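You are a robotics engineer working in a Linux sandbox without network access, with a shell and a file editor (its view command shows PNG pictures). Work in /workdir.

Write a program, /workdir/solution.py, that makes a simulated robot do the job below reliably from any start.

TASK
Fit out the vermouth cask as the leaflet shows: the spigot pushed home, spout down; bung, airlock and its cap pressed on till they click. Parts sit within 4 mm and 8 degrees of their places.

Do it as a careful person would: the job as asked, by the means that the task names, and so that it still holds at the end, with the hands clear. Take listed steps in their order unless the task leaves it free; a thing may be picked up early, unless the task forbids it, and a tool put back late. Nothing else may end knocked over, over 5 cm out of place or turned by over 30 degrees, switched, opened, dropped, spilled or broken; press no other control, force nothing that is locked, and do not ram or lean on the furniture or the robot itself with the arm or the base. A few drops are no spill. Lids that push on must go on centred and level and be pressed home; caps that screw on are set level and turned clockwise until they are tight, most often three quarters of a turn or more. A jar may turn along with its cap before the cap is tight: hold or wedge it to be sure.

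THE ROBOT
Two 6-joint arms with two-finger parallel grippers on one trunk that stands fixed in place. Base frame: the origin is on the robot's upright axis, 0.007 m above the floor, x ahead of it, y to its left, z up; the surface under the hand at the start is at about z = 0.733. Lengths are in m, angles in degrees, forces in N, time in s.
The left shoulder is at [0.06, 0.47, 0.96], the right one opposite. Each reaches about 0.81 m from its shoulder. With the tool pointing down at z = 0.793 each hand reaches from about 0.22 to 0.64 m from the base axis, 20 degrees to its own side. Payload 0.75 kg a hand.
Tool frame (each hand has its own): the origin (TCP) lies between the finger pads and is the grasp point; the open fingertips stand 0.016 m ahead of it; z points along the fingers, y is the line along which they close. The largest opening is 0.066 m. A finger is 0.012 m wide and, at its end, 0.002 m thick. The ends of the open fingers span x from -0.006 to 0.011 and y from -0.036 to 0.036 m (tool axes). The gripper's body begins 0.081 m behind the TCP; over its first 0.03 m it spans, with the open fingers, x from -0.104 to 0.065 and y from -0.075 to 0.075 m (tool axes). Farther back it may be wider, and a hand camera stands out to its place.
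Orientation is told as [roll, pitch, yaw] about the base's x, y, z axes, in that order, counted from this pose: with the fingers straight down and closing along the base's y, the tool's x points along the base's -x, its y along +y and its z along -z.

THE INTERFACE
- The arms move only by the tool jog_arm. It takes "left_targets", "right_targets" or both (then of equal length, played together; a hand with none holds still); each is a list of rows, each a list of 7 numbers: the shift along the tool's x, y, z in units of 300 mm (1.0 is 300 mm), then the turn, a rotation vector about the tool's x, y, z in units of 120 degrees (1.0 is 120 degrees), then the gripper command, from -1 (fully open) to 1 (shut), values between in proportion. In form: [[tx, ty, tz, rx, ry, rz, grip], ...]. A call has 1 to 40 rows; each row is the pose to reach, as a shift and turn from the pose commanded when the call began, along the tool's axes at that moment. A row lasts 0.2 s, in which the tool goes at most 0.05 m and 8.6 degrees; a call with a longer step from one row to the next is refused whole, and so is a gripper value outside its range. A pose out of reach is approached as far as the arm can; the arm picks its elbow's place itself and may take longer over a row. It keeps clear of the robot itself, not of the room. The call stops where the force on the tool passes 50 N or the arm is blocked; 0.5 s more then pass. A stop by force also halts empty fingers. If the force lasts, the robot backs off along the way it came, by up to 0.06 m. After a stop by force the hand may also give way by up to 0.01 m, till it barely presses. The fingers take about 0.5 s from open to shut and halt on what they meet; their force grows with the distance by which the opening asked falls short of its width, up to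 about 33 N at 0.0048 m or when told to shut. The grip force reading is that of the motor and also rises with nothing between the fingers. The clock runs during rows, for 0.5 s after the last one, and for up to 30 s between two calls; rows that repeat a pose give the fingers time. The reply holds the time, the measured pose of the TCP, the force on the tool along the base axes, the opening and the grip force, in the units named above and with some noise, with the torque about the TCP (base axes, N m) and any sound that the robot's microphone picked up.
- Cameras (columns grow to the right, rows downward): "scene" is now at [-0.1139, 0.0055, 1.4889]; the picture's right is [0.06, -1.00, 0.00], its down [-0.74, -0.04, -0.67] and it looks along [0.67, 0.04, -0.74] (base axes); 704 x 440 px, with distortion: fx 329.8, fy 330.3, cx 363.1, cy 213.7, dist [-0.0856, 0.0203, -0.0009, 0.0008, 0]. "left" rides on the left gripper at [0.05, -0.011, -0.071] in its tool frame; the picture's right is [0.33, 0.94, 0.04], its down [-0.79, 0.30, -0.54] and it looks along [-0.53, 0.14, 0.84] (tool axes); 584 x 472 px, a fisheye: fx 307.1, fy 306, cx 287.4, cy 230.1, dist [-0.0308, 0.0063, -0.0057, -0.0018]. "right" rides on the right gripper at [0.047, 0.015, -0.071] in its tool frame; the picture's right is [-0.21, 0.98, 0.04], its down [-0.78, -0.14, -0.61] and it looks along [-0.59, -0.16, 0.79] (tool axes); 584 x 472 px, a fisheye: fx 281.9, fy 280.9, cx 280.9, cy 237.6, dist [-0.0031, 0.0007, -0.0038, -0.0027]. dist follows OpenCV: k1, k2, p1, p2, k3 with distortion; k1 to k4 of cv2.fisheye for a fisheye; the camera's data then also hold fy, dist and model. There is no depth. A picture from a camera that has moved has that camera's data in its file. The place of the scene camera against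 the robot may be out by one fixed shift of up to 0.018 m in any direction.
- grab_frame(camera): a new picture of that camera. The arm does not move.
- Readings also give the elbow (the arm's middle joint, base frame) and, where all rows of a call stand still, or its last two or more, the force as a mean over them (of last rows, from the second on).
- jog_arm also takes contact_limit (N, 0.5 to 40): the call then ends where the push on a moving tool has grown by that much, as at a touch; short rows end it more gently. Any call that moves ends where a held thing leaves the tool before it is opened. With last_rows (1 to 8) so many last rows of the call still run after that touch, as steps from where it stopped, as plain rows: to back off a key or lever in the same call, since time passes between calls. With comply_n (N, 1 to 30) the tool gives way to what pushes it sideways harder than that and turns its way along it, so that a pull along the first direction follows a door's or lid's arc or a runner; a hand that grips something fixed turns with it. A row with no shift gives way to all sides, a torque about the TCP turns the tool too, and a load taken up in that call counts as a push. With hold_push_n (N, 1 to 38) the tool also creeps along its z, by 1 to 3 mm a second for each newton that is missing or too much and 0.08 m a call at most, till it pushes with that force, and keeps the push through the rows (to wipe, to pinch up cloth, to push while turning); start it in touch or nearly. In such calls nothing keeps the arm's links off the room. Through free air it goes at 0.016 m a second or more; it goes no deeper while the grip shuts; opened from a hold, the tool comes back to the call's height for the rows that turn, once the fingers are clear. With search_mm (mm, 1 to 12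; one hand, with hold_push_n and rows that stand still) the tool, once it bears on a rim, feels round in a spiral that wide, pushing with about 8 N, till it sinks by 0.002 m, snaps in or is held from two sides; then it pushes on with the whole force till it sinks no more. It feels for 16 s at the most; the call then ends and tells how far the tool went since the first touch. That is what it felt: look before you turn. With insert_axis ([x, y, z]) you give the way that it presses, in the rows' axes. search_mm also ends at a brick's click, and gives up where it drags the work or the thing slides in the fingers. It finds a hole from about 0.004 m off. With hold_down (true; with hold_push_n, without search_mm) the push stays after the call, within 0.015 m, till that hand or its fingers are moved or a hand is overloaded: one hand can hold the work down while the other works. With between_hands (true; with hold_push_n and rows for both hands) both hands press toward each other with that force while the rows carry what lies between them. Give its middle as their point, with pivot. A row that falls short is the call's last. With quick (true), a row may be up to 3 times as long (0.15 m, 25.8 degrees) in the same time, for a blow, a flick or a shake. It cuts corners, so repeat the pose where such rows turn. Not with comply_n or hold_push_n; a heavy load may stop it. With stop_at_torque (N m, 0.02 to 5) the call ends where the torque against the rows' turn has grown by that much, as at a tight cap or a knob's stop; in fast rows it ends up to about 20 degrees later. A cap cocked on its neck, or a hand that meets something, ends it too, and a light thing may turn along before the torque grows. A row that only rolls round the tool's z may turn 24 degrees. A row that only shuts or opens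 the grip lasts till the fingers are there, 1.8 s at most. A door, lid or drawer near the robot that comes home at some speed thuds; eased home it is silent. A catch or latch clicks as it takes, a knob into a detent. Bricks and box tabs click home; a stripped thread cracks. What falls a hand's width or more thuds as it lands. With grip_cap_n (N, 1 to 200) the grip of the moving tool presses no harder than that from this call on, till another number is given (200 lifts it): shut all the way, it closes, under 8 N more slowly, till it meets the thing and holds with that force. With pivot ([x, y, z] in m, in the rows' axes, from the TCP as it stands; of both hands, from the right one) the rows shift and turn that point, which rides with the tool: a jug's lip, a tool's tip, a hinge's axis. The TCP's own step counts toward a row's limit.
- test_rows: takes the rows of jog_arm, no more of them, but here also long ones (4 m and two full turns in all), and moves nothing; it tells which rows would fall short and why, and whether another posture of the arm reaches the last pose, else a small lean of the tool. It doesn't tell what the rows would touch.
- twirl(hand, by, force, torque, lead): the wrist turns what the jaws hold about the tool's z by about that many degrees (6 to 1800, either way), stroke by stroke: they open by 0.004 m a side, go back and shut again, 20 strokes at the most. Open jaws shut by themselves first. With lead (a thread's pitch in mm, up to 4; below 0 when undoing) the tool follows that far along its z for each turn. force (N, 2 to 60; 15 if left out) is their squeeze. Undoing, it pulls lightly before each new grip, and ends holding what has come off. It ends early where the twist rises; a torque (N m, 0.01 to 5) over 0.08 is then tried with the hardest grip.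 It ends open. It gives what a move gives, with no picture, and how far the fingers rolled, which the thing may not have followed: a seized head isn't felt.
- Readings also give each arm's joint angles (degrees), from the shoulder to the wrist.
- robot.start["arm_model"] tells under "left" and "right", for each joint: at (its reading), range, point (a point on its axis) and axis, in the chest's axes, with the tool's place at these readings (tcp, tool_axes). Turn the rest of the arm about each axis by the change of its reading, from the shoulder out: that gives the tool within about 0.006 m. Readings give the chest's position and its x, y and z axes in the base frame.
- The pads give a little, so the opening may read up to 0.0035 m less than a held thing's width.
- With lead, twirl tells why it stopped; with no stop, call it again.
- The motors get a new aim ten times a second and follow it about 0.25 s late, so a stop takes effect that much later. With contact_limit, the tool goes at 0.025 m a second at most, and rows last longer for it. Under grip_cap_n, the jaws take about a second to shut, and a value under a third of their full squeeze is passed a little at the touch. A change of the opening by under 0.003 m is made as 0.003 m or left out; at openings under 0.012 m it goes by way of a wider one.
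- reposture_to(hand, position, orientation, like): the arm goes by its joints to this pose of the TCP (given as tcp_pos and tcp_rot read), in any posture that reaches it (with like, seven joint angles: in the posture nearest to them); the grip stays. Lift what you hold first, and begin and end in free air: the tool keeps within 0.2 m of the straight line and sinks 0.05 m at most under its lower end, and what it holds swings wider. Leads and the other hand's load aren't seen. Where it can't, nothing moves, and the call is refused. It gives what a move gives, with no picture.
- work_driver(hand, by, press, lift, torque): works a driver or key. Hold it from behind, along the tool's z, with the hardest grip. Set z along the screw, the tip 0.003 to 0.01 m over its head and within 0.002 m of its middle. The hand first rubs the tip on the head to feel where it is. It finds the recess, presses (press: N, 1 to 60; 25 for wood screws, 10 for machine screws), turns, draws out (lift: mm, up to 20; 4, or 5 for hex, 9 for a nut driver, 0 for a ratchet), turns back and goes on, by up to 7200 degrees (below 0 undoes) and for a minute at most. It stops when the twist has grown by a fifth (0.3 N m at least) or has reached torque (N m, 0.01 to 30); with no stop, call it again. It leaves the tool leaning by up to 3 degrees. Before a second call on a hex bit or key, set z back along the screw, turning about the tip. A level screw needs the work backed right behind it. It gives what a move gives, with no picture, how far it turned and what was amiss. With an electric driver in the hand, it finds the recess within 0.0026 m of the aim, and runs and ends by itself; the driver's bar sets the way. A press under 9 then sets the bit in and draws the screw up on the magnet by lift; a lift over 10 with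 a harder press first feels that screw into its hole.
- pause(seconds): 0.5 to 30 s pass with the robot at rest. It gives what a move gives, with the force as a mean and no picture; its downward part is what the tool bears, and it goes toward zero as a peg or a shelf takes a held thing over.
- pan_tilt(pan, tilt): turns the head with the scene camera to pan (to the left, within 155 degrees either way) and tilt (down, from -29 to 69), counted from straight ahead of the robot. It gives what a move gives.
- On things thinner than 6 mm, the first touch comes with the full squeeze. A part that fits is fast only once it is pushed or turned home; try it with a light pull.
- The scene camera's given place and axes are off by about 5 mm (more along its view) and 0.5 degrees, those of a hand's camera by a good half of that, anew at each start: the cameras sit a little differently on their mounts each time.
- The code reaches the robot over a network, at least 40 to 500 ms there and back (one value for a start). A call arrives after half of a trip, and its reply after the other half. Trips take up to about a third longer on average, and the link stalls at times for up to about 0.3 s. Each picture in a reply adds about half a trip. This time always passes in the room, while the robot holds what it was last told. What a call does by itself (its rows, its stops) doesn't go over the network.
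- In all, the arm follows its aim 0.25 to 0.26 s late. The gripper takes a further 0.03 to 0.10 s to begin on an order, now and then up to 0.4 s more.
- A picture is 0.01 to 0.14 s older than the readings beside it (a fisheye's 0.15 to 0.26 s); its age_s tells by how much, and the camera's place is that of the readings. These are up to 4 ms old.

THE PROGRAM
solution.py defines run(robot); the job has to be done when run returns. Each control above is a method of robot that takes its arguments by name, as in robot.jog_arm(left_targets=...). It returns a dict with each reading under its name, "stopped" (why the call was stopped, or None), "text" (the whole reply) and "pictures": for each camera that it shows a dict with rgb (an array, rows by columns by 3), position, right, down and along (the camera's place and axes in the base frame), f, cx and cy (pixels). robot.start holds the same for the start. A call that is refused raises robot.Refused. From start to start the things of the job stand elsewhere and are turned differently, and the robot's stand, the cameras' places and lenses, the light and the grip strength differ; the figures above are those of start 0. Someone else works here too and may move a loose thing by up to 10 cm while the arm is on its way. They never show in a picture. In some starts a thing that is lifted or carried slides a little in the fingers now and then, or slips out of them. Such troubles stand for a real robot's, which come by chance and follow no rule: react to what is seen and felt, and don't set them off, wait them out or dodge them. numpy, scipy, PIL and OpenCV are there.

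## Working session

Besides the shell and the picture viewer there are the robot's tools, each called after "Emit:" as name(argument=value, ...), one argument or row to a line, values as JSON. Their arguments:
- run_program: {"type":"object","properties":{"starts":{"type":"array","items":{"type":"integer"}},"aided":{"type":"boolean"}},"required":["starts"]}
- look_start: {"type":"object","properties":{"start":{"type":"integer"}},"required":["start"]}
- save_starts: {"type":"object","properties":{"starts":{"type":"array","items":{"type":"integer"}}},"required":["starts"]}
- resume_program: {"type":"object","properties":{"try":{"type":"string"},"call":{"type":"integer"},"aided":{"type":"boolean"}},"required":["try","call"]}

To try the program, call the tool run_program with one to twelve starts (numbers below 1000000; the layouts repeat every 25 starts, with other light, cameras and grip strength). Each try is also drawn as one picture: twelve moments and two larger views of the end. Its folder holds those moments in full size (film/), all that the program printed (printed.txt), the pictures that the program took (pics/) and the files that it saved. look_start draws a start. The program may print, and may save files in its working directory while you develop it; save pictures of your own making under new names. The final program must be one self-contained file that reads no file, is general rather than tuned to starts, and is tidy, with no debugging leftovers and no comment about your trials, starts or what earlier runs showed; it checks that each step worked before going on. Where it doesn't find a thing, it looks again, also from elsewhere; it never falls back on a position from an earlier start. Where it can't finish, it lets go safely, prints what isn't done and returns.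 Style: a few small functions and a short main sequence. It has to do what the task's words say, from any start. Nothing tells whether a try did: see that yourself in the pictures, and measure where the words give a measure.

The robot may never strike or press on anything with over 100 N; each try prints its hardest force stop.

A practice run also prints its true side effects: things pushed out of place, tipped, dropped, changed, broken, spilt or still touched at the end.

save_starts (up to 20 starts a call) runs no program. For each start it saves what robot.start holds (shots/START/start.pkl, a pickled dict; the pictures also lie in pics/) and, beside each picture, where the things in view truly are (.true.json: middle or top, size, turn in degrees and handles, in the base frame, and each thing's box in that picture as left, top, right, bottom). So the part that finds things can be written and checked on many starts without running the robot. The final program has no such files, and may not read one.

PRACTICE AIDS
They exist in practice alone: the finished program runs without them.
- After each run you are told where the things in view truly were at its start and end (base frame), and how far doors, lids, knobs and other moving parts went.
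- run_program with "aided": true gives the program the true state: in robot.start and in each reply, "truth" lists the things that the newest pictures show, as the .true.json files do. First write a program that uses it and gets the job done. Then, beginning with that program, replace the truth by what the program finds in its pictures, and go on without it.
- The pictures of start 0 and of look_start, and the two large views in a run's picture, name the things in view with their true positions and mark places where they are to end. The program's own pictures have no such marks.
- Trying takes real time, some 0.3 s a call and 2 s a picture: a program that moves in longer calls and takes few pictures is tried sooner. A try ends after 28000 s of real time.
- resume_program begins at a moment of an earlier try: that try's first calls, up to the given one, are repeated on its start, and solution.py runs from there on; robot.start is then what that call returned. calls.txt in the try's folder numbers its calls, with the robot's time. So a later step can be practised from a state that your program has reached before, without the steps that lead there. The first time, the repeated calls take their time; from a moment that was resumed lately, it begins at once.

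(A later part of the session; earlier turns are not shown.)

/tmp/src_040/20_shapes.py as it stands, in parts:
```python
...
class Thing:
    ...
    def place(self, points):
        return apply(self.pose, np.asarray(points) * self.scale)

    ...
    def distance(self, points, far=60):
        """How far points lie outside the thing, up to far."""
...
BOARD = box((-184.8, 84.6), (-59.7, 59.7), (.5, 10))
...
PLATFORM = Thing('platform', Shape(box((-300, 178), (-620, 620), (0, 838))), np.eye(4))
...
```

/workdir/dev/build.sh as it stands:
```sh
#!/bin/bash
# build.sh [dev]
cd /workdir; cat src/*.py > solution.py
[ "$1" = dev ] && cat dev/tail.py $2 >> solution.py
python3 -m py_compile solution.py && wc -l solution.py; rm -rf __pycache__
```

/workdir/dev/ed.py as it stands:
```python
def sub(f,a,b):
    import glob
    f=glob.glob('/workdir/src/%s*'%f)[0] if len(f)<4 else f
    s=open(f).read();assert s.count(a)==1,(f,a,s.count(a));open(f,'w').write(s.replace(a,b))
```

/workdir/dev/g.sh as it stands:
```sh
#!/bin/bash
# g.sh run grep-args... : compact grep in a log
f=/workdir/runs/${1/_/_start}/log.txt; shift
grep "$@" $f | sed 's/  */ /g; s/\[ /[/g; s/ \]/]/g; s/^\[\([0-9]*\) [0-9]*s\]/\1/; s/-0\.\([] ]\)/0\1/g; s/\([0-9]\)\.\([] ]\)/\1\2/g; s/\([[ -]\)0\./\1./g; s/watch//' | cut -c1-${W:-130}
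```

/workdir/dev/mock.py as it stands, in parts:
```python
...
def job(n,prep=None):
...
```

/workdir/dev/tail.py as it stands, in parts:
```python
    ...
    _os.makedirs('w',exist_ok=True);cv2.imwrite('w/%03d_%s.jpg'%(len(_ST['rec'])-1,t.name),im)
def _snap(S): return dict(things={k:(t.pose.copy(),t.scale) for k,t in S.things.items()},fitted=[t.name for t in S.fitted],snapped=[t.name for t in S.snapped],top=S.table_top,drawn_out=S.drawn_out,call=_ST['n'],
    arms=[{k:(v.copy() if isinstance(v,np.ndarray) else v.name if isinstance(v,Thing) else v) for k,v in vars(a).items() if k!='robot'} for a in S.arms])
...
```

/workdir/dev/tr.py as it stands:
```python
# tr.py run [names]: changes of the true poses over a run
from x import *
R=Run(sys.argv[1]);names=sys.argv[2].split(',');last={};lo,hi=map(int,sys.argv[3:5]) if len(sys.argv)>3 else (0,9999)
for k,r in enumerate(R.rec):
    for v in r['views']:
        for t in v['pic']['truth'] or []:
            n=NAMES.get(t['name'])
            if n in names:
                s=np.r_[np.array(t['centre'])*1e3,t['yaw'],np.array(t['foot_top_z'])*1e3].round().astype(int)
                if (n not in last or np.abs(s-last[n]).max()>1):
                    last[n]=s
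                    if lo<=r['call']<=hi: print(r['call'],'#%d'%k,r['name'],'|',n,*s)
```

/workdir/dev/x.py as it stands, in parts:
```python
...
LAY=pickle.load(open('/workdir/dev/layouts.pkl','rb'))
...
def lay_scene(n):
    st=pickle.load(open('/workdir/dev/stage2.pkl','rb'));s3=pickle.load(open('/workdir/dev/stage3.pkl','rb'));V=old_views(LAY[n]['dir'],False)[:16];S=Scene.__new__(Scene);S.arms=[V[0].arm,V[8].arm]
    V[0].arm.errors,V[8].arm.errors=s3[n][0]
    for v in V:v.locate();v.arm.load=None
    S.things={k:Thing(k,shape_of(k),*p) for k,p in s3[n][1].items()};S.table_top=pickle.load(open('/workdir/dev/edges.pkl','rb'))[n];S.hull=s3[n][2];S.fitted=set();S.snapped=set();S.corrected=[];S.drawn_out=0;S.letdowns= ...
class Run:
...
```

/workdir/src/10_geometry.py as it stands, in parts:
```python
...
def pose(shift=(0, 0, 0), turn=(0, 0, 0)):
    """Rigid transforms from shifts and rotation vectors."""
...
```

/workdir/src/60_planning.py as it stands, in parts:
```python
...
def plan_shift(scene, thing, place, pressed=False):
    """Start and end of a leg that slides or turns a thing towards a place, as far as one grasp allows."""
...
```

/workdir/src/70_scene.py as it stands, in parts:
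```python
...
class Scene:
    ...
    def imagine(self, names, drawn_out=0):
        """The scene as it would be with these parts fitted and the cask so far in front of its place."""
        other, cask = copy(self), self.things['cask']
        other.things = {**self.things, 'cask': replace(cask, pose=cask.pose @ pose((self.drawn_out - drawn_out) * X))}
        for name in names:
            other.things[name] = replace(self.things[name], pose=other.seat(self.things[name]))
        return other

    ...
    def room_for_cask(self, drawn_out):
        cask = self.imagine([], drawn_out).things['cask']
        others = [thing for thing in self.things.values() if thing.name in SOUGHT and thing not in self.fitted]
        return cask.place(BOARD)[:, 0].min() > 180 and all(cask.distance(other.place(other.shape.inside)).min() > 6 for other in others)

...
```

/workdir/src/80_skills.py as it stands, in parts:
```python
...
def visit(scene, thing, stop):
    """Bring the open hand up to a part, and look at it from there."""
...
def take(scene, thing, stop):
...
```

```bash
cd /workdir/dev; ./g.sh 043_711 -E "STOCK|SETBACK|VISIT|SET_DOWN|INSERT|END|survey| cask " | head -50; python tr.py 043_711 cask; echo; ./g.sh 043_523 -E "STOCK|SETBACK|VISIT|SET_DOWN|END|survey" | head -20; python tr.py 043_523 cask
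```

```text
61 survey#0
61 cask [.8] [0 0 0 0 0 0]
61 STOCK#1 cask [391 127 833] z1.00; leaflet [506 416 872] z1.00; table [500 0 712] z1.00; block [582 -50 747] z1.00; rest [310 34
61 VISIT#2 cask left cost .4 tilt 0 h 188 w 37.5 at [434 142 737] q [-45 29 73 0 78 26]
68 SETBACK the cask is not where it was ['bring_out', 'slide_cask', 'visit', 'spot_cask'] [53.9, 66.0]
68 cask [.09] [0 0 0 0 0 0]
127 survey#3
127 cask [.78] [0 -.2 -.3 -.1 0 0]
127 STOCK#4 cask [299 140 833] z1.00; missing []
127 SETBACK no hand can take the cup to its seat ['run', 'assemble', 'fit_parts', 'plan_carry'] [66.0, 66.0]
184 survey#5
184 SETBACK the cask was not found ['run', 'take_stock', 'find_cask', 'best_fit'] [66.0, 66.0]
242 survey#6
242 cask [.8] [.1 0 -.2 0 0 0]
242 STOCK#7 missing []
242 SETBACK no hand can take the cup to its seat ['run', 'assemble', 'fit_parts', 'plan_carry'] [66.0, 66.0]
301 survey#8
301 cask [.78] [0 0 -.1 0 0 0]
301 STOCK#9 missing []
301 SETBACK no hand can take the cup to its seat ['run', 'assemble', 'fit_parts', 'plan_carry'] [66.0, 66.0]
360 survey#10
360 cask [.79] [.1 0 -.3 0 0 0]
360 STOCK#11 missing []
360 VISIT#12 spigot left cost 2.9 tilt 15 h 58 w 18.7 at [371 248 748] q [-22 27 107 -20 47 147]
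368 cask [.66] [1.5 .2 .4 0 -.1 .1]
372 SET_DOWN#14 spigot left cost 2.5 tilt 15 h 58 w 18.7 at [358 12 749] q [-68 54 55 12 80 -80]
383 SETBACK no hand can take the cup to its seat ['run', 'assemble', 'fit_parts', 'plan_carry'] [35.2, 66.0]
442 survey#17
442 cask [.8] [.2 0 -.1 0 -.1 0]
442 STOCK#18 missing []
442 SETBACK no hand can take the cup to its seat ['run', 'assemble', 'fit_parts', 'plan_carry'] [66.0, 66.0]
501 survey#19
501 cask [.79] [0 0 -.2 0 0 0]
501 STOCK#20 missing []
501 SETBACK no hand can take the cup to its seat ['run', 'assemble', 'fit_parts', 'plan_carry'] [66.0, 66.0]
559 survey#21
559 cask [.79] [-.1 .1 -.2 0 0 0]
559 STOCK#22 missing []
559 SETBACK no hand can take the cup to its seat ['run', 'assemble', 'fit_parts', 'plan_carry'] [66.0, 66.0]
619 survey#23
619 cask [.79] [-.1 .1 -.1 0 0 0]
619 STOCK#24 missing []
619 SETBACK no hand can take the cup to its seat ['run', 'assemble', 'fit_parts', 'plan_carry'] [66.0, 66.0]
678 survey#25
678 cask [.78] [0 .1 -.2 0 0 0]
678 STOCK#26 missing []
678 SETBACK no hand can take the cup to its seat ['run', 'assemble', 'fit_parts', 'plan_carry'] [66.0, 66.0]
736 survey#27
736 cask [.79] [.1 0 -.3 0 0 0]
736 STOCK#28 missing []
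61 #0 None | cask 394 130 833 -70 737 930
127 #3 None | cask 301 143 833 -71 737 930

60 survey#0
60 STOCK#1 cask [462 52 839] z1.00; leaflet [704 210 872] z1.00; table [500 0 720] z1.00; block [527 -218 755] z-1.00; rest [522 2
60 VISIT#2 cask left cost .7 tilt 20 h 183 w 36.5 at [506 52 745] q [-40 40 55 -16 73 -126]
80 VISIT#4 spigot left cost 5.2 tilt 29 h 55 w 18.2 at [611 151 756] q [-24 53 58 -31 63 -17]
89 SET_DOWN#6 spigot left cost 3.8 tilt 29 h 55 w 18.2 at [415 350 756] q [-4 18 126 -39 49 27]
99 VISIT#9 cask left cost .6 tilt 20 h 183 w 36.5 at [481 59 745] q [-38 43 49 -16 75 -126]
118 VISIT#11 airlock right cost 4.8 tilt 36 h 37 w 36.3 at [660 -104 763] q [33 59 49 5 36 79]
130 SET_DOWN#13 airlock right cost 2.1 tilt 7 h 37 w 36.3 at [362 -178 763] q [40 21 113 9 45 -13]
140 VISIT#16 cask left cost .6 tilt 20 h 183 w 36.5 at [489 55 745] q [-38 45 45 -16 78 -126]
147 SETBACK the cask is not where it should be ['bring_out', 'slide_cask', 'visit', ''] [54.1, 51.3]
212 survey#18
212 STOCK#19 cask [376 53 838] z1.00; missing []
212 VISIT#20 cask left cost .4 tilt 10 h 183 w 36.5 at [420 53 745] q [-46 38 57 -7 78 -135]
232 VISIT#22 cup right cost 1.3 tilt 10 h 17 w 48.7 at [503 -73 744] q [39 54 52 7 66 140]
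262 VISIT#29 spigot left cost 2.2 tilt 20 h 56 w 18.2 at [416 349 756] q [-34 18 122 25 50 -50]
289 VISIT#36 spigot left cost 3.9 tilt 52 h 48 w 18.2 at [364 51 820] q [-66 23 119 93 16 -160]
308 VISIT#40 spigot left cost 1.3 tilt 11 h 55 w 18.2 at [364 51 821] q [-60 25 102 3 35 -63]
323 VISIT#44 handle right cost .6 tilt 10 h 30 w 32.1 at [449 -117 745] q [44 38 80 -8 54 -135]
356 VISIT#55 bung right cost 1.4 tilt 40 h 22 w 32.5 at [390 -174 744] q [27 48 74 31 86 43]
388 VISIT#62 airlock right cost 1.2 tilt 12 h 50 w 36.3 at [361 -180 762] q [38 17 122 16 33 -20]
60 #0 None | cask 462 53 838 -91 744 931
85 #5 spigot | cask 437 59 838 -90 744 931
126 #12 airlock | cask 444 56 838 -90 744 931
147 #17 cask | cask 375 54 838 -90 744 931
240 #23 cup | cask 384 52 838 -91 744 931
```

```bash
cd /workdir; cat src/30_arm.py src/40_vision.py
```

```text
# -------------------------------------------------------------------------------- arms

JOINT_AXES = np.array([Z, Y, Y, Z, Y, Z])
LINKS = np.array([0 * Z, 0 * Z, 59.55 * X + 300 * Z, 300 * Z, 0 * Z, 199.7 * Z])
JOINT_RANGE = np.array([[-172, -100, 22, -172, -101, -172], [172, 68, 174, 172, 122, 172]]) * DEG
STIFFNESS = np.array([43, 230, 280, 78, 90, 10]) * 1e3
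WEIGHTS = [(1, (40, 0, 204), 8), (2, (0, 0, 188), 7), (5, (-10, 0, -130), 9)]
FINGERS_DOWN = spin(Y, np.pi)
OPEN, PINCH = 66, np.array([2.7, 0, 10.5])
FINGER = np.r_[box((-2, 7.5), (0, 2), [16.5]), box((-20, 22.5), [4], [-32]), box((-20, 21), [27.5], [-37]),
               box((-23, 29), (5, 26.5), [-70])]
FINGERS = {side: Shape(FINGER * [1, side, 1]) for side in (1, -1)}


def chain(base, joints):
    """The frame after each joint; the last one is the tool's."""
    frames = [base]
    for index, (link, axis) in enumerate(zip(LINKS, JOINT_AXES)):
        frames.append(frames[-1] @ pose(link, joints[..., index, None] * axis))
    return frames[1:]


class Arm:
    """One arm, in its true joint angles: the readings plus the calibrated offsets."""

    def __init__(self, robot, side):
        self.robot, self.side = robot, side
        self.sign = 1 if side == 'left' else -1
        self.shoulder = np.array([60, 470 * self.sign, 960.])
        self.errors, self.heading, self.grip = np.zeros((3, 6)), np.zeros(6), OPEN
        self.load, self.grasp, self.heard_click = None, None, False
        self.read(robot.start)
        self.stated_mount = inv(self.stated) @ camera_pose(robot.start['pictures'][side])
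        self.reset_aim()

    def tool_at(self, joints):
        return chain(self.base, joints)[-1]

    def stated_at(self, readings):
        return chain(pose(self.shoulder), readings)[-1]

    def postures(self, tool):
        """Both elbow-up joint solutions for tool poses; NaN where out of reach."""
        upper, lower, hand = norm(LINKS[[2, 3, 5]], axis=1)
        crank = np.arctan2(LINKS[2, 0], LINKS[2, 2])
        tool = inv(self.base) @ tool
        x, y, z = np.moveaxis(apply(tool, -hand * Z), -1, 0)
        cosine = (x * x + y * y + z * z - upper ** 2 - lower ** 2) / (2 * upper * lower)
        bend, waist = np.arccos(np.clip(cosine, -1, 1)), np.arctan2(y, x)
        lean = np.arctan2(np.hypot(x, y), z) - np.arctan2(lower * np.sin(bend), upper + lower * cosine)
        wrist = spin(Y, -lean - bend) @ spin(Z, -waist) @ tool
        both = np.array([np.stack([waist, lean - crank, bend + crank,
                                   np.arctan2(flip * wrist[..., 1, 2], flip * wrist[..., 0, 2]),
                                   flip * np.arccos(np.clip(wrist[..., 2, 2], -1, 1)),
                                   np.arctan2(flip * wrist[..., 2, 1], -flip * wrist[..., 2, 0])], -1)
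                         for flip in (1, -1)])
        return np.where(np.abs(cosine)[..., None] < 1, both, np.nan)

    def solve(self, tools):
        """Joint angles along a run of tool poses that begins near the present posture."""
        path = [self.joints]
        for options in np.swapaxes(self.postures(np.asarray(tools)), 0, 1):
            if np.isnan(options).any():
                raise Setback('the way is out of reach')
            path.append(options[norm(options - path[-1], axis=1).argmin()])
        return np.array(path[1:])

    def torques(self, joints, link, point, force):
        """The joint torques of a force that acts at a point of a link."""
        frames = np.array(chain(self.base, joints))
        axes = np.einsum('nij,nj->ni', frames[:, :3, :3], JOINT_AXES)
        levers = apply(frames[link], point) - frames[:, :3, 3]
        return np.cross(axes, levers) @ force * (np.arange(6) <= link)

    def lag(self, joints):
        """How far the aim must lead each joint against weight and friction."""
        load = sum(self.torques(joints, link, point, -weight * Z) for link, point, weight in WEIGHTS) / 1e3
        friction = np.array([.15, .4, .38, .15, .2, .15]) + np.array([0, .1, 0, 0, 0, 0]) * np.abs(load)
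        sag = np.array([0, .14, 0, 0, 0, 0]) + np.array([0, .16, .085, .7, .5, 0]) * load
        return (self.heading * friction - sag) * DEG

    @property
    def joints(self):
        return self.reading + self.offset

    @property
    def tool(self):
        return self.tool_at(self.joints)

    @property
    def mount(self):
        return self.stated_mount @ nudge(self.errors[2])

    @property
    def base(self):
        return pose(self.shoulder) @ nudge(self.errors[0])

    @property
    def offset(self):
        return self.errors[1]

    def ask(self, control, **arguments):
        try:
            reply = getattr(self.robot, control)(**arguments)
        except self.robot.Refused as reason:
            raise Setback(reason) from None
        self.heard_click |= any(line.startswith('heard') and ('snap' in line or 'click' in line)
                                for line in reply['text'].splitlines())
        return reply

    def read(self, reply):
        turn = Rotation.from_euler('xyz', reply[self.side + '_tcp_rot'], degrees=True).as_rotvec()
        self.stated = pose(np.array(reply[self.side + '_tcp_pos']) * 1e3, turn) @ FINGERS_DOWN
        angles = np.array(reply[self.side + '_joint angles']) * DEG
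        angles[::2] *= -self.sign
        self.reading = self.sharpen(np.delete(angles, 2), self.stated)
        self.width = reply[self.side + '_gripper_width'] * 1e3
        if self.load:
            self.load.pose = self.tool @ self.grasp

    def sharpen(self, joints, tool):
        """Refine rounded joint readings by the finer reading of the tool's pose."""
        here, scale = inv(self.stated_at(joints)), np.repeat([1, 1 / DEG], 3)
        slope = twist(here @ self.stated_at(joints + 1e-5 * np.eye(6))) * scale * 1e5
        return joints + np.linalg.solve(slope @ slope.T + np.eye(6) / DEG ** 2, slope @ (twist(here @ tool) * scale))

    def reset_aim(self):
        """Hold the present posture by an absolute command, so that the commanded pose is known."""
        self.heading = np.zeros(6)
        aim = self.aim_for(self.joints)
        tool, like = self.stated_at(aim), np.insert(aim, 2, 0) / DEG
        like[::2] *= -self.sign
        turn = Rotation.from_matrix((tool @ FINGERS_DOWN)[:3, :3]).as_euler('xyz', degrees=True)
        self.read(self.ask('reposture_to', hand=self.side, position=(tool[:3, 3] / 1e3).tolist(),
                           orientation=turn.tolist(), like=like.tolist()))
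        self.aim = aim

    def aim_for(self, joints, force=0 * Z, point=0 * Z):
        """The command that holds a posture while a point of the tool pushes with a force."""
        return joints - self.offset + self.lag(joints) + self.torques(joints, 5, point, force) / STIFFNESS

    def follow(self, path):
        """Move through joint postures."""
        aims, self.goal = [self.aim], self.joints
        for joints in path:
            self.heading = np.clip(self.heading + (joints - self.goal) / (.15 * DEG), -1, 1)
            aims += self.steps(aims[-1], self.aim_for(joints))
            self.goal = joints
        self.play(aims[1:])
        if norm((self.tool - self.tool_at(self.goal))[:3, 3]) > 25:
            self.reset_aim()
            raise Setback(f'the {self.side} arm fell short')

    def steps(self, start, end):
        """Aims from start to end, close enough together to be rows."""
        for count in range(1, 200):
            aims = np.linspace(start, end, count + 1)
            tools = self.stated_at(aims)
            way = twist(inv(tools[:-1]) @ tools[1:])
            if norm(way[:, :3], axis=1).max() < 40 and norm(way[:, 3:], axis=1).max() < 8 * DEG \
                    and np.abs(end - start).max() < 10 * DEG * count:
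                return list(aims[1:])

    def play(self, aims):
        """Send the arm through these aims, and let it come to rest."""
        aims = np.array(aims + aims[-1:] * 2)
        for batch in np.array_split(aims, len(aims) // 22 + 1):
            rows = twist(inv(self.stated_at(self.aim)) @ self.stated_at(batch)) / np.repeat([300, 120 * DEG], 3)
            rows = np.c_[rows, np.full(len(rows), 1 - 2 * self.grip / OPEN)]
            reply = self.ask('jog_arm', **{self.side + '_targets': rows.tolist()})
            self.read(reply)
            self.aim = self.reading if reply['stopped'] else batch[-1]
            if reply['stopped']:
                self.reset_aim()
                raise Setback(reply['stopped'])

    def line(self, tool, step=15):
        self.follow(self.solve(glide(self.tool, tool, step)))

    def settle(self, tool, within=1.5):
        """Go straight to a pose, and correct until the readings agree with it."""
        self.line(tool, 10)
        for _ in range(3):
            if norm(twist(inv(tool) @ self.tool) * np.repeat([1, 40], 3)) < within:
                break
            self.line(tool)

    def push(self, force, point=0 * Z):
        """Bear with a force on whatever keeps this point of the tool from its last goal."""
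        self.heading = np.zeros(6)
        self.play(self.steps(self.aim, self.aim_for(self.goal, force, point)))

    def set_grip(self, width):
        self.grip = min(width, OPEN)
        self.play([self.aim])

    def look(self):
        return View(self, self.ask('grab_frame', camera=self.side)['pictures'][self.side])


def camera_pose(picture):
    axes = np.array([picture['right'], picture['down'], picture['along']]).T
    return pose(np.array(picture['position']) * 1e3, Rotation.from_matrix(axes).as_rotvec())


# ------------------------------------------------------------------------------ vision

class View:
    """A picture from a hand camera."""

    def __init__(self, arm, picture):
        self.arm, self.picture, self.stated = arm, picture, camera_pose(picture)
        self.reading, self.width = arm.reading, arm.width
        self.locate()

    def camera_for(self, errors):
        """Where the camera was, given errors of the arm's base, its joints and the camera's mount."""
        base, joints, mount = np.moveaxis(errors, -2, 0)
        tool = chain(pose(self.arm.shoulder) @ nudge(base), self.reading + joints)[-1]
        return tool @ inv(self.arm.stated_at(self.reading)) @ self.stated @ nudge(mount)

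    def locate(self):
        """Work out from the arm's calibration where the camera and the fingers were."""
        self.camera = self.camera_for(self.arm.errors)
        self.eye, self.tool = self.camera[:3, 3], self.camera @ inv(self.arm.mount)
        self.screens = [Thing('finger', shape, self.tool @ pose(side * self.width / 2 * Y))
                        for side, shape in FINGERS.items()]

    def bend(self, angles):
        return np.polyval([*self.picture['dist'][::-1], 1], np.minimum(angles ** 2, 1.7))

    def project(self, points):
        x, y, z = np.moveaxis(apply(inv(self.camera), points), -1, 0)
        off_axis, lens = np.hypot(x, y) + 1e-9, self.picture
        angles = np.arctan2(off_axis, z)
        stretch = angles * self.bend(angles) / off_axis
        return np.stack([lens['cx'] + lens['f'] * stretch * x, lens['cy'] + lens['fy'] * stretch * y], -1)

    def rays(self, pixels):
        """Directions, in the camera's axes, in which pixels look."""
        lens = self.picture
        flat = (pixels - [lens['cx'], lens['cy']]) / [lens['f'], lens['fy']]
        angles = bent = norm(flat, axis=1, keepdims=True)
        for _ in range(10):
            angles = bent / self.bend(angles)
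        return np.c_[np.sin(angles) * unit(flat), np.cos(angles)]

    def sees(self, points, screens=(), margin=1.5):
        """Which points are in the picture, and behind neither the fingers nor the screens."""
        half = np.array(self.picture['rgb'].shape[1::-1]) / 2
        spread = np.abs(self.project(points) - half)
        seen = (spread < half - 4).all(1) & (norm(spread, axis=1) < .82 * norm(half))
        for thing in (*self.screens, *screens):
            seen[seen] = ~thing.hides(self.eye, points[seen], margin)
        return seen


def sample(image, pixels):
    """Values of an image at a two-dimensional array of pixels."""
    return cv2.remap(image, pixels.astype(np.float32), None, cv2.INTER_LINEAR, borderMode=cv2.BORDER_REPLICATE)


SCAN = np.arange(-16, 17)
WIDE, ROUGH, FINE = [(4, 8), (3, 6), (2, 6)], [(1.2, 8), (.9, 5)], [(.5, 3), (0, 2)]


def scan_edges(thing, view, screens, axes, grain=0):
    """Contrast across the thing's expected edges, and how these move with its pose and scale."""
    points, along = thing.outline(view.eye)
    seen = view.sees(points, [other for other in screens if other.name not in (thing.name, 'table')])
    if seen.sum() < 8:
        return np.zeros((0, len(SCAN))), np.zeros((0, 7))
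    points, along = points[seen], along[seen]
    pixels = view.project(points)
    slope = (view.project(points[:, None] + .1 * np.eye(3)) - pixels[:, None]) * 10
    stride = max(1, grain * view.picture['f'] / norm(points - view.eye, axis=1).mean())
    tangent = stride * unit(np.einsum('ni,nij->nj', along, slope))
    normal = tangent[:, ::-1] * [1, -1]
    line = pixels[:, None] + SCAN[:, None] * normal[:, None]
    image = cv2.GaussianBlur(view.picture['rgb'], (0, 0), .5 * stride - .4).astype(np.float32)
    strip = np.array([sample(image, line + aside * tangent[:, None]) for aside in (-1.5, 0, 1.5)])
    across = norm(np.gradient(strip.mean(0), axis=1), axis=2)
    aslant = norm(strip[2] - strip[0], axis=2) / 3
    contrast = across ** 3 / (across ** 2 + (2 * aslant) ** 2 + 1e-3) / (3 + .03 * strip.mean((0, 2, 3))[:, None])
    push, lever = np.einsum('nij,nj->ni', slope, normal) / stride ** 2, points - axes[:3, 3]
    return contrast, np.c_[push @ axes[:3, :3], np.cross(lever, push) @ axes[:3, :3], ((points - thing.pose[:3, 3]) * push).sum(1)]


def pick_edges(contrast, expected, window):
    """Place (in pixels) and weight of the likeliest edge on each scan line."""
    before, here, after = contrast[:, :-2], contrast[:, 1:-1], contrast[:, 2:]
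    places = SCAN[1:-1] + np.clip((after - before) / (4 * here - 2 * (before + after) + 1e-6), -.5, .5)
    likely = here ** 2 / (1 + here ** 2) * (here >= np.maximum(before, after))
    likely = likely / (1 + ((places.T - expected).T / window) ** 2) ** 2
    best = np.arange(len(here)), (likely * here ** .25).argmax(1)
    return places[best], likely[best]


def fit(thing, views, screens, freedom, axes=None, passes=ROUGH + FINE):
    """Move a thing onto the edges in the views; returns the share of its outline that is met.

    freedom is how far it may be off: shifts and turns (degrees) in the given axes, then scale."""
    axes = pose(thing.pose[:3, 3]) if axes is None else axes
    doubt = np.resize([*freedom, 0], 7) * [1, 1, 1, DEG, DEG, DEG, 1] + 1e-7
    total = np.zeros(7)
    for grain, window in passes:
        contrast, slope = map(np.concatenate, zip(*[scan_edges(thing, view, screens, axes, grain) for view in views]))
        step = np.zeros(7)
        for _ in range(4):
            places, weights = pick_edges(contrast, slope @ step, window)
            weighted = slope.T * weights / (3 * window ** 2)
            step = np.linalg.solve(weighted @ slope + np.diag(doubt ** -2), weighted @ places - total / doubt ** 2)
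        total += step
        thing.pose = axes @ nudge(step[:6]) @ inv(axes) @ thing.pose
        thing.scale *= 1 + step[6]
    return weights.sum() / (len(weights) + 12)


def search(thing, views, screens, freedom, axes=None, tries=10):
    """Fit a thing from its expected pose and from others around that; returns the best share met, and its pose."""
    axes = pose(thing.middle) if axes is None else axes
    doubt, options = np.multiply(freedom, [1, 1, 1, DEG, DEG, DEG]) + 1e-7, []
    for index in range(tries):
        option = replace(thing, pose=axes @ nudge(DICE.normal(0, doubt) * (index > 1)) @ inv(axes) @ thing.pose)
        met = fit(option, views, screens, freedom, axes, ROUGH + FINE if index else FINE * 2)
        option.pose = nearest_alike(option.pose, thing)
        surprise = norm(twist(inv(axes) @ option.pose @ inv(thing.pose) @ axes) / (doubt + 1e-3))
        options.append((met - .015 * surprise, met, option.pose))
    return max(options, key=lambda option: option[0])[1:]


def unless_clearly(usual, unusual):
    """The result of the usual search, unless that of the other is clearly better."""
    return usual if usual[0] > .85 * unusual[0] else unusual
```

```bash
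cd /workdir/runs; grep -l "" 03[4-9]_*/log.txt 04*/log.txt | wc -l; grep -H "SETBACK" 03[4-9]_*/log.txt 04*/log.txt | grep -v "no hand can take the cup" | sed 's/\/log.txt//; s/_start/_/; s/SETBACK//' | cut -c1-150 | tail -70
```

```text
52
037_413:[330 784s]  the float is not where it should be ['insert', 'push_home', 'inspect', 'watch'] [24.8, 54.2]
037_422:[193 400s]  stopped in row 2 (right hand): the force on the tool passed its limit at 50 N (the readings are from after the stop); the commande
037_423:[243 523s]  stopped in row 3 (right hand): the force on the tool passed its limit at 50 N (the readings are from after the stop); the commande
037_423:[343 722s]  the handle is not where it should be ['assemble', 'visit', 'inspect', 'watch'] [47.1, 23.9]
037_423:[424 912s]  no hand can take the handle to its seat ['run', 'assemble', 'fit_parts', 'plan_carry'] [33.6, 65.8]
037_423:[485 1046s]  no hand can take the handle to its seat ['run', 'assemble', 'fit_parts', 'plan_carry'] [65.5, 65.8]
037_423:[544 1192s]  no hand can take the handle to its seat ['run', 'assemble', 'fit_parts', 'plan_carry'] [65.5, 65.8]
037_423:[603 1341s]  no hand can take the handle to its seat ['run', 'assemble', 'fit_parts', 'plan_carry'] [65.5, 65.8]
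037_423:[664 1492s]  no hand can take the handle to its seat ['run', 'assemble', 'fit_parts', 'plan_carry'] [65.5, 65.8]
037_423:[723 1637s]  no hand can take the handle to its seat ['run', 'assemble', 'fit_parts', 'plan_carry'] [65.5, 65.8]
037_423:[783 1783s]  no hand can take the handle to its seat ['run', 'assemble', 'fit_parts', 'plan_carry'] [65.5, 65.8]
037_423:[841 1932s]  no hand can take the handle to its seat ['run', 'assemble', 'fit_parts', 'plan_carry'] [65.5, 65.8]
037_423:[903 2084s]  no hand can take the handle to its seat ['run', 'assemble', 'fit_parts', 'plan_carry'] [65.5, 65.8]
037_423:[961 2230s]  no hand can take the handle to its seat ['run', 'assemble', 'fit_parts', 'plan_carry'] [65.5, 65.8]
037_423:[1018 2374s]  no hand can take the handle to its seat ['run', 'assemble', 'fit_parts', 'plan_carry'] [65.5, 65.8]
039_407:[207 434s]  stopped in row 3 (left hand): the force on the tool passed its limit at 50 N (the readings are from after the stop); the commanded
039_408:[154 319s]  the bung is not where it should be ['fit_parts', 'carry', 'set_down', 'watch'] [25.4, 22.6]
039_419:[223 476s]  the cask is not where it was ['fit_parts', 'carry', 'visit', 'spot_cask'] [34.4, 53.6]
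039_419:[287 623s]  the cask is not where it was ['fit_parts', 'carry', 'visit', 'spot_cask'] [66.0, 54.0]
040_502:[221 492s]  the airlock is not where it should be ['fit_parts', 'carry', 'visit', 'watch'] [35.7, 53.0]
040_517:[318 699s]  the cap is not where it should be ['fit_parts', 'carry', 'visit', 'watch'] [56.0, 50.2]
040_518:[94 213s]  the spigot is not where it should be ['fit_parts', 'carry', 'visit', 'watch'] [34.7, 66.1]
040_520:[185 429s]  the right hand missed the bung ['assemble', 'fit_parts', 'carry', 'take'] [36.6, 17.0]
041_500:[67 185s]  the cup is not where it should be ['fit_parts', 'carry', 'visit', 'watch'] [66.1, 66.1]
041_500:[314 795s]  stopped in row 16 (right hand): the held thing left the tool; the commanded pose is now the measured one ['travel', 'move', 'follo
041_506:[152 337s]  the way is out of reach ['carry', 'insert', 'line', 'solve'] [35.5, 34.6]
041_513:[105 263s]  the float is not where it should be ['bring_out', 'carry', 'set_down', 'watch'] [41.8, 65.9]
041_513:[363 834s]  no hand can take the float to its seat ['run', 'assemble', 'fit_parts', 'plan_carry'] [50.4, 55.8]
041_513:[425 992s]  no hand can take the float to its seat ['run', 'assemble', 'fit_parts', 'plan_carry'] [65.9, 65.9]
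041_513:[484 1150s]  no hand can take the float to its seat ['run', 'assemble', 'fit_parts', 'plan_carry'] [65.9, 65.9]
041_513:[542 1303s]  no hand can take the float to its seat ['run', 'assemble', 'fit_parts', 'plan_carry'] [65.9, 65.9]
041_513:[601 1462s]  no hand can take the float to its seat ['run', 'assemble', 'fit_parts', 'plan_carry'] [65.9, 65.9]
041_513:[661 1624s]  no hand can take the float to its seat ['run', 'assemble', 'fit_parts', 'plan_carry'] [65.9, 65.9]
041_513:[720 1781s]  no hand can take the float to its seat ['run', 'assemble', 'fit_parts', 'plan_carry'] [65.9, 65.9]
041_513:[777 1934s]  no hand can take the float to its seat ['run', 'assemble', 'fit_parts', 'plan_carry'] [65.9, 65.9]
041_513:[836 2092s]  no hand can take the float to its seat ['run', 'assemble', 'fit_parts', 'plan_carry'] [65.9, 65.9]
041_513:[894 2244s]  no hand can take the float to its seat ['run', 'assemble', 'fit_parts', 'plan_carry'] [65.9, 65.9]
041_513:[953 2401s]  no hand can take the float to its seat ['run', 'assemble', 'fit_parts', 'plan_carry'] [65.9, 65.9]
041_521:[214 472s]  the airlock is not where it should be ['fit_parts', 'carry', 'visit', 'watch'] [51.0, 53.8]
041_521:[279 629s]  the airlock is not where it should be ['fit_parts', 'carry', 'visit', 'watch'] [65.8, 53.8]
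041_521:[344 790s]  the airlock is not where it should be ['fit_parts', 'carry', 'visit', 'watch'] [65.8, 53.8]
041_521:[405 922s]  the airlock was not found ['_run_code', '<module>', 'run', 'take_stock'] [65.8, 65.8]
041_521:[469 1092s]  the airlock is not where it should be ['fit_parts', 'carry', 'visit', 'watch'] [65.8, 53.8]
041_521:[529 1224s]  no hand can take the airlock to its seat ['run', 'assemble', 'fit_parts', 'plan_carry'] [65.8, 65.8]
041_521:[587 1376s]  no hand can take the airlock to its seat ['run', 'assemble', 'fit_parts', 'plan_carry'] [65.8, 65.8]
041_521:[644 1525s]  no hand can take the airlock to its seat ['run', 'assemble', 'fit_parts', 'plan_carry'] [65.8, 65.8]
041_521:[699 1674s]  no hand can take the airlock to its seat ['run', 'assemble', 'fit_parts', 'plan_carry'] [65.8, 65.8]
041_521:[758 1828s]  no hand can take the airlock to its seat ['run', 'assemble', 'fit_parts', 'plan_carry'] [65.8, 65.8]
041_521:[816 1980s]  no hand can take the airlock to its seat ['run', 'assemble', 'fit_parts', 'plan_carry'] [65.8, 65.8]
041_521:[874 2130s]  the cap was not found ['_run_code', '<module>', 'run', 'take_stock'] [65.8, 65.8]
041_523:[80 189s]  no hand can set the spigot aside ['run', 'assemble', 'bring_out', 'plan_aside'] [53.7, 66.0]
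041_523:[163 377s]  no hand can set the spigot aside ['run', 'assemble', 'bring_out', 'plan_aside'] [54.0, 66.0]
041_523:[224 506s]  no hand can set the spigot aside ['run', 'assemble', 'bring_out', 'plan_aside'] [66.0, 66.0]
041_523:[285 648s]  no hand can set the spigot aside ['run', 'assemble', 'bring_out', 'plan_aside'] [66.0, 66.0]
041_523:[365 838s]  no hand can set the spigot aside ['run', 'assemble', 'bring_out', 'plan_aside'] [53.2, 66.0]
041_523:[449 1026s]  no hand can set the spigot aside ['run', 'assemble', 'bring_out', 'plan_aside'] [53.3, 66.0]
041_523:[531 1208s]  no hand can set the spigot aside ['run', 'assemble', 'bring_out', 'plan_aside'] [54.0, 66.0]
041_523:[611 1386s]  no hand can set the spigot aside ['run', 'assemble', 'bring_out', 'plan_aside'] [53.7, 66.0]
041_523:[690 1564s]  no hand can set the spigot aside ['run', 'assemble', 'bring_out', 'plan_aside'] [53.9, 66.0]
041_523:[769 1741s]  no hand can set the spigot aside ['run', 'assemble', 'bring_out', 'plan_aside'] [53.7, 66.0]
041_523:[851 1920s]  no hand can set the spigot aside ['run', 'assemble', 'bring_out', 'plan_aside'] [53.8, 66.0]
041_523:[914 2053s]  no hand can set the spigot aside ['run', 'assemble', 'bring_out', 'plan_aside'] [65.8, 66.0]
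041_524:[67 172s]  the cup is not where it should be ['fit_parts', 'carry', 'visit', 'watch'] [66.0, 66.0]
043_513:[227 528s]  the bung is not where it should be ['fit_parts', 'carry', 'visit', 'watch'] [51.1, 26.3]
043_523:[147 360s]  the cask is not where it should be ['bring_out', 'slide_cask', 'visit', 'watch'] [54.1, 51.3]
043_704:[65 181s]  the cup is not where it should be ['fit_parts', 'carry', 'visit', 'watch'] [65.9, 65.9]
043_709:[263 598s]  the cap is not where it should be ['fit_parts', 'carry', 'visit', 'watch'] [47.9, 46.0]
043_711:[68 158s]  the cask is not where it was ['bring_out', 'slide_cask', 'visit', 'spot_cask'] [53.9, 66.0]
043_711:[184 414s]  the cask was not found ['run', 'take_stock', 'find_cask', 'best_fit'] [66.0, 66.0]
043_722:[65 158s]  the cup is not where it should be ['fit_parts', 'carry', 'visit', 'watch'] [65.9, 65.9]
```

```bash
cd /workdir/dev; cp -r ../src /tmp/src_043; cat ed.py; grep -n "drawn_out" *.py | grep -v "^x.py\|^tail.py" | cut -c1-200; python - <<'E'
from ed import sub
sub('70',"self.table_top, self.drawn_out = None, 0","self.table_top, self.cask_place = None, None")
sub('70',"""        other, cask = copy(self), self.things['cask']
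        other.things = {**self.things, 'cask': replace(cask, pose=cask.pose @ pose((self.drawn_out - drawn_out) * X))}
""","""        other = copy(self)
        other.things = {**self.things, 'cask': replace(self.things['cask'], pose=self.cask_place @ pose(-drawn_out * X))}
""")
sub('70',"""pose(cask.pose[2, 3] * Z))}
""","""pose(cask.pose[2, 3] * Z))}
        self.cask_place = cask.pose
""")
sub('80','''    cask = scene.things['cask']
    if drawn_out != scene.drawn_out and scene.room_for_cask(drawn_out):
        start, end = plan_shift(scene, cask, scene.imagine([], drawn_out).things['cask'].pose)
        visit(scene, cask, start)
        take(scene, cask, start)
        scene.drawn_out = drawn_out
''','''    cask, place = scene.things['cask'], scene.imagine([], drawn_out).things['cask'].pose
    if norm((place - cask.pose)[:3, 3]) > 10 and scene.room_for_cask(drawn_out):
        start, end = plan_shift(scene, cask, place)
        visit(scene, cask, start)
        take(scene, cask, start)
''')
E
sed -i 's/S.drawn_out=0;S.letdowns/S.cask_place=S.things["cask"].pose;S.letdowns/; s/S.drawn_out=r.get(.drawn_out.,0)/S.cask_place=r["place"] if "place" in r else s.rec[1]["things"]["cask"][0]/' x.py; sed -i 's/drawn_out=S.drawn_out/place=S.cask_place/' tail.py; grep -n "cask_place" x.py tail.py | cut -c1-60; cat mock.py; cat stress.py
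```

```text
def sub(f,a,b):
    import glob
    f=glob.glob('/workdir/src/%s*'%f)[0] if len(f)<4 else f
    s=open(f).read();assert s.count(a)==1,(f,a,s.count(a));open(f,'w').write(s.replace(a,b))
x.py:63:    S.things={k:Thing(k,shape_of(k),*p) for k,p in s
x.py:73:        S.fitted={S.things[n] for n in r['fitted']};
tail.py:33:def _snap(S): return dict(things={k:(t.pose.copy(
# kinematic dry run of the skills on the stored layouts
from x import *
import x,traceback
from multiprocessing import Pool
def job(n,prep=None):
    S,V=lay_scene(n);log=[];cur={'t':None}
    if prep: prep(S)
    def follow(a,path):
        path=np.array(path);things=[t for t in S.around(a.load) if t is not cur['t']]
        g=clearance(a,path,a.width,things).min()
        if g<0: log.append('GAP%.0f'%g)
        if (path<JOINT_RANGE[0]-4*DEG).any() or (path>JOINT_RANGE[1]+4*DEG).any(): log.append('RANGE')
        if np.abs(np.diff(np.r_[[a.joints],path],axis=0)).max()>25*DEG: log.append('JUMP')
        a.reading=path[-1]-a.offset;a.goal=path[-1]
        if a.load: a.load.pose=a.tool@a.grasp
    def set_grip(a,w):
        a.grip=min(w,OPEN);a.width=a.grip if w else cur['w']
    Arm.follow=follow;Arm.reset_aim=lambda a:0;Arm.set_grip=set_grip;Arm.look=lambda a:None;Scene.watch=lambda *a,**k:0;Scene.spot_cask=lambda s,v,**k:s.things['cask'].pose
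    def push(a,f,p=0): a.heard_click=True
    Arm.push=push
    def take_(S,thing,stop):
        if cur['t'] is not thing: log.append('| '+thing.name[:3])
        cur['t']=thing;cur['w']=stop.width;T=thing.pose@stop.tool;log.append('%s%.0f/%.0f'%(stop.arm.side[0].upper(),stop.cost,np.arccos(-T[2,2]*.99999)/DEG));take0(S,thing,stop)
    def wrap(f,c):
        def g(scene,thing,stop):
            T=stop.place@stop.tool;log.append('%s%.0f'%(c,stop.cost)+('e%.0f'%(stop.lifted[2]/DEG) if c=='>' and PARTS[thing.name].snaps and stop.lifted[2]<55*DEG else ''));f(scene,thing,stop)
        return g
    x.take=take_;x.insert=wrap(insert0,'>');x.set_down=wrap(down0,'_')
    for a in S.arms: a.heard_click=0;a.grip=OPEN;a.reading=a.postures(pose((300,400*a.sign,1070))@FINGERS_DOWN)[0]
    t0=time.time()
    try: assemble(S)
    except Setback as e: log.append('FAIL '+str(e))
    print('%2d'%n,*log,'%.0fs'%(time.time()-t0),flush=True)
take0,insert0,down0=take,insert,set_down
if __name__=='__main__': Pool(2).map(job,[int(a) for a in sys.argv[1:]] or sorted(LAY),1)
# stress.py a b : mock runs with shuffled parts (seeds a..b)
from mock import *
import mock
def shuffle(seed):
    def prep(S):
        R=np.random.default_rng(seed);names=list(PARTS);spots=[S.things[n].middle for n in names];level=S.things['table'].pose[2,3]
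        placed=[PLATFORM]+[t for n,t in S.things.items() if n not in PARTS and n!='table'];note=[]
        for n,i in zip(names,R.permutation(7)):
            t=S.things[n];st=sorted(stances(t),key=lambda s:round(abs(s[2,2]-PARTS[n].stands)))
            k=R.integers(len(st)) if R.random()<(.5 if n=='spigot' else .12*(seed<1000)) else 0
            for sp in np.linspace(25,120,200):
                t.pose=pose((*(spots[i][:2]+R.normal(0,sp,2)),level),R.uniform(0,6.3)*Z)@st[k]
                if overhang(t.middle,S.hull)<10 and min(o.distance(t.place(t.shape.corners)).min() for o in placed)>15: break
            placed.append(t)
            if k: note.append('%s%s'%(n[:3],st[k][2,:3].round(1)))
        S.note='seed %d '%seed+' '.join(note);prep.S=S
    return prep
def one(seed):
    L=sorted(LAY);p=shuffle(seed)
    import io,contextlib;buf=io.StringIO()
    with contextlib.redirect_stdout(buf):
        try: job(L[seed%len(L)],p)
        except Exception: print('CRASH',traceback.format_exc()[-400:])
    print(p.S.note,'::',buf.getvalue().strip(),flush=True)
if __name__=='__main__':
    a=[int(v) for v in sys.argv[1:]];Pool(2).map(one,range(*a) if len(a)==2 else a,1)
```

```bash
cd /workdir/dev; cat > stress2.py <<'E'
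# stress2.py a b : mock runs in which the cask has been moved by 6-10 cm after the first survey
from mock import *
def shift(seed):
    def prep(S):
        R=np.random.default_rng(seed);c=S.things['cask'];P=c.pose.copy();others=[t for n,t in S.things.items() if n not in('cask','table')]+[PLATFORM]
        for _ in range(300):
            a=R.uniform(0,6.3);d=R.uniform(60,100)*np.array([np.cos(a),np.sin(a),0]);c.pose=pose(d)@P
            if min(c.distance(o.place(o.shape.inside)).min() for o in others if o is not PLATFORM)>8 and c.place(BOARD)[:,0].min()>150: break
        else: c.pose=P;d=0*d
        S.note='seed %d d %s'%(seed,d[:2].round());prep.S=S
    return prep
def one(seed):
    L=sorted(LAY);p=shift(seed)
    import io,contextlib;buf=io.StringIO()
    with contextlib.redirect_stdout(buf):
        try: job(L[seed%len(L)],p)
        except Exception: print('CRASH',traceback.format_exc()[-400:])
    print(p.S.note,'left %.0f'%norm((p.S.things['cask'].pose-p.S.cask_place)[:3,3]),'::',buf.getvalue().strip(),flush=True)
if __name__=='__main__':
    a=[int(v) for v in sys.argv[1:]];Pool(2).map(one,range(*a) if len(a)==2 else a,1)
E
timeout 560 python stress2.py 0 24 | cut -c1-230
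```

```text
seed 1 d [-30.  71.] left 0 :: 1 | cas L1/50 | cup R1/10 >2 | spi L2/12 >3 | han L1/0 >1 | bun R1/30 >2 | air R1/8 >3 | flo R2/30 >5 | cap L1/30 >2 9s
seed 0 d [-94. -27.] left 0 :: 0 | cas R1/20 | cup L1/20 >1 | spi L2/19 >1 L7/61 R2/25 | han L1/10 >1 | bun R1/40 >2 | air R2/31 >2 | flo R2/30 >5 | cap R1/40 >2 10s
seed 2 d [-6. 72.] left 0 :: 2 | cas L0/0 | cup R1/10 >2 | spi L1/19 >1 L4/41 | han R1/20 >1 | bun L1/10 >1 | air R1/21 >2 | flo R2/50 >5 | cap L1/20 >1 10s
seed 3 d [-66.   8.] left 0 :: 3 | cas L1/10 | cup L1/20 >1 | spi L3/17 >3 | han L1/0 >1 | bun R1/0 _1 L1/20 >2 | air R3/24 >6e48 | flo L2/10 >4 | cap L2/40 >2 21s
seed 4 d [63. -8.] left 0 :: 4 | cas L1/10 | cup R1/0 _1 L1/10 >2 | spi L2/9 >2 L4/25 | han R1/30 >1 L2/10 | bun R1/40 >3e55 | air R1/13 >3 | flo L2/10 >4 | cap L1/20 >1 14s
seed 5 d [ 6. 73.] left 0 :: 5 | cas L0/0 | cup L1/10 >2 | spi L1/9 >2 L4/48 | han R1/20 >1 | bun R1/40 >3 | air R2/31 >2 | flo L2/10 >4 | cap L2/40 >2 11s
seed 6 d [-71. -18.] left 0 :: 6 | cas L0/0 | cup L1/10 >1 | spi L2/9 >2 L3/25 | han R1/20 >1 | bun R1/40 >4e49 | air R2/28 >2 | flo R2/50 >4 | cap L1/20 >2 10s
seed 7 d [-30.  90.] left 0 :: 7 | cas L1/0 | cup L1/10 >1 | spi L1/9 >2 L3/25 | han R2/20 >2 | bun R1/40 >3e53 | air R2/22 >2 | flo R2/40 >4 | cap L2/30 >1 12s
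seed 9 d [-62.   5.] left 0 :: 9 | cas L1/10 | cup L1/10 >1 | spi L1/8 >2 | han R2/40 >3 | bun L1/20 >2 | air L1/9 >3 | flo L2/20 >4 | cap R2/30 _1 L1/20 >2 26s
seed 8 d [-69.  28.] left 0 :: 8 | cas L0/0 | cup L1/10 >1 | spi L1/9 >2 L2/20 | han L2/20 >2 | bun R1/0 _1 L1/10 >1 | air L4/30 >6 | flo L2/20 >3 | cap R1/0 _1 L1/20 >1 48s
seed 10 d [ 32. -58.] left 0 :: 10 | cas L1/50 | cup L1/10 >1 | spi L2/19 >2 L3/33 | han R1/40 >2 | bun L1/30 >2 | air R1/7 >4 | flo L2/30 >4 | cap R1/30 _1 L1/40 >2 21s
seed 12 d [-68.  38.] left 0 :: 12 | cas L1/10 | cup L1/10 >1 | spi L2/19 >2 L2/18 | han R0/0 >1 | bun R1/40 >2 | air R3/30 >2 | flo R2/40 >4 | cap R1/40 >3 13s
seed 11 d [-49. -37.] left 0 :: 11 | cas L0/0 | air L2/13 _1 | cas L0/0 | cup L1/20 >1 | spi L3/17 >2 L3/41 | han R1/20 >1 | bun R2/50 >5e46 | air L2/21 >2 | flo L2/20 >4 | cap R3/60 >6e51 26s
seed 13 d [-45. -40.] left 0 :: 13 | cas L1/0 | flo L2/30 _1 | cas L1/0 | cup L1/10 >1 | spi L2/9 >2 L2/20 | han R3/40 >3 | bun L1/20 >1 | air R1/7 >5e51 | flo L2/10 >3 | cap L1/20 >2 19s
seed 14 d [ 37. -64.] left 0 :: 14 | cas R1/10 | cup L1/10 >1 | spi L1/19 >2 L2/31 | han R3/24 _3 L5/45 >3 | bun R1/20 >2 | air R4/25 >5 | flo R2/40 >5 | cap R1/30 >2 28s
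seed 16 d [-56.  43.] left 0 :: 17 | cas L1/20 | cup L1/10 >1 | spi L1/9 >2 R5/10 L1/25 | han R1/10 >1 | bun R1/40 >3e51 | air L2/8 >3 | flo R2/50 >4 | cap R2/50 >3e54 12s
seed 15 d [-59. -29.] left 0 :: 15 | cas L0/0 | cup L1/10 >1 | spi L2/9 >2 L2/33 | han L2/40 >1 | bun R1/10 _1 L1/0 >1 | air L1/13 >3 | flo R2/40 _1 L2/10 >4 | cap L2/30 >2 31s
seed 17 d [-76.  36.] left 0 :: 18 | cas R1/20 | cup L1/10 >1 | spi L2/17 >2 L2/36 | han R0/0 >1 | bun R1/30 >2 | air R2/31 >2 | flo R2/30 >4 | cap R1/40 >2 11s
seed 19 d [-85.  46.] left 0 :: 20 | cas L1/10 | cup R1/10 >2 | spi L2/15 >3 | han R1/10 >1 | bun R1/40 >2 | air R1/12 >3 | flo R2/40 >4 | cap L1/30 >2 11s
seed 20 d [ 56. -30.] left 0 :: 21 | cas L1/0 | cap L3/30 _1 | cup L1/10 >2 | spi L1/1 >3 L2/10 | han R2/30 >2 | bun L1/10 >1 | air R1/12 >3 | flo R3/60 >5 | cap L1/10 >1 21s
seed 18 d [ 81. -14.] left 0 :: 19 | cas L1/20 | cup L1/10 >2 | spi L4/31 _2 L1/1 >3 L2/18 | han R1/0 >1 | bun R1/30 >2 | air R1/12 >3 | flo R2/30 >4 | cap R1/40 >2 37s
seed 21 d [-57.  29.] left 0 :: 22 | cas L1/20 | cup R1/30 >2 | spi L2/19 >2 | han R2/30 >2 | bun R1/10 _1 L2/30 >2 | air R1/7 >4 | flo L2/30 >4 | cap L1/40 >2 21s
seed 22 d [-96.  24.] left 0 :: 23 | cas L1/20 | air R4/32 _2 | cas L1/20 | cup R1/20 >1 | spi L2/19 >1 L4/61 | han R1/20 >1 | bun R3/50 >3 | air R1/21 >2 | flo R2/50 >5 | cap L1/40 >2 29s
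seed 23 d [-84. -23.] left 0 :: 24 | spi L3/25 _3 | cas L1/10 | cup L1/10 >2 | spi L1/19 >2 L2/36 | han R1/20 >2 | bun R4/30 >4e47 | air R2/31 >2 | flo R2/40 >5 | cap R1/40 >3 15s
```

```bash
cd /workdir/dev; python - <<'E'
from ed import sub
sub('80',"except Setback as reason:\n            print('Looking","except (Setback, ValueError) as reason:\n            print('Looking")
E
./build.sh dev
```

```text
1599 solution.py
```

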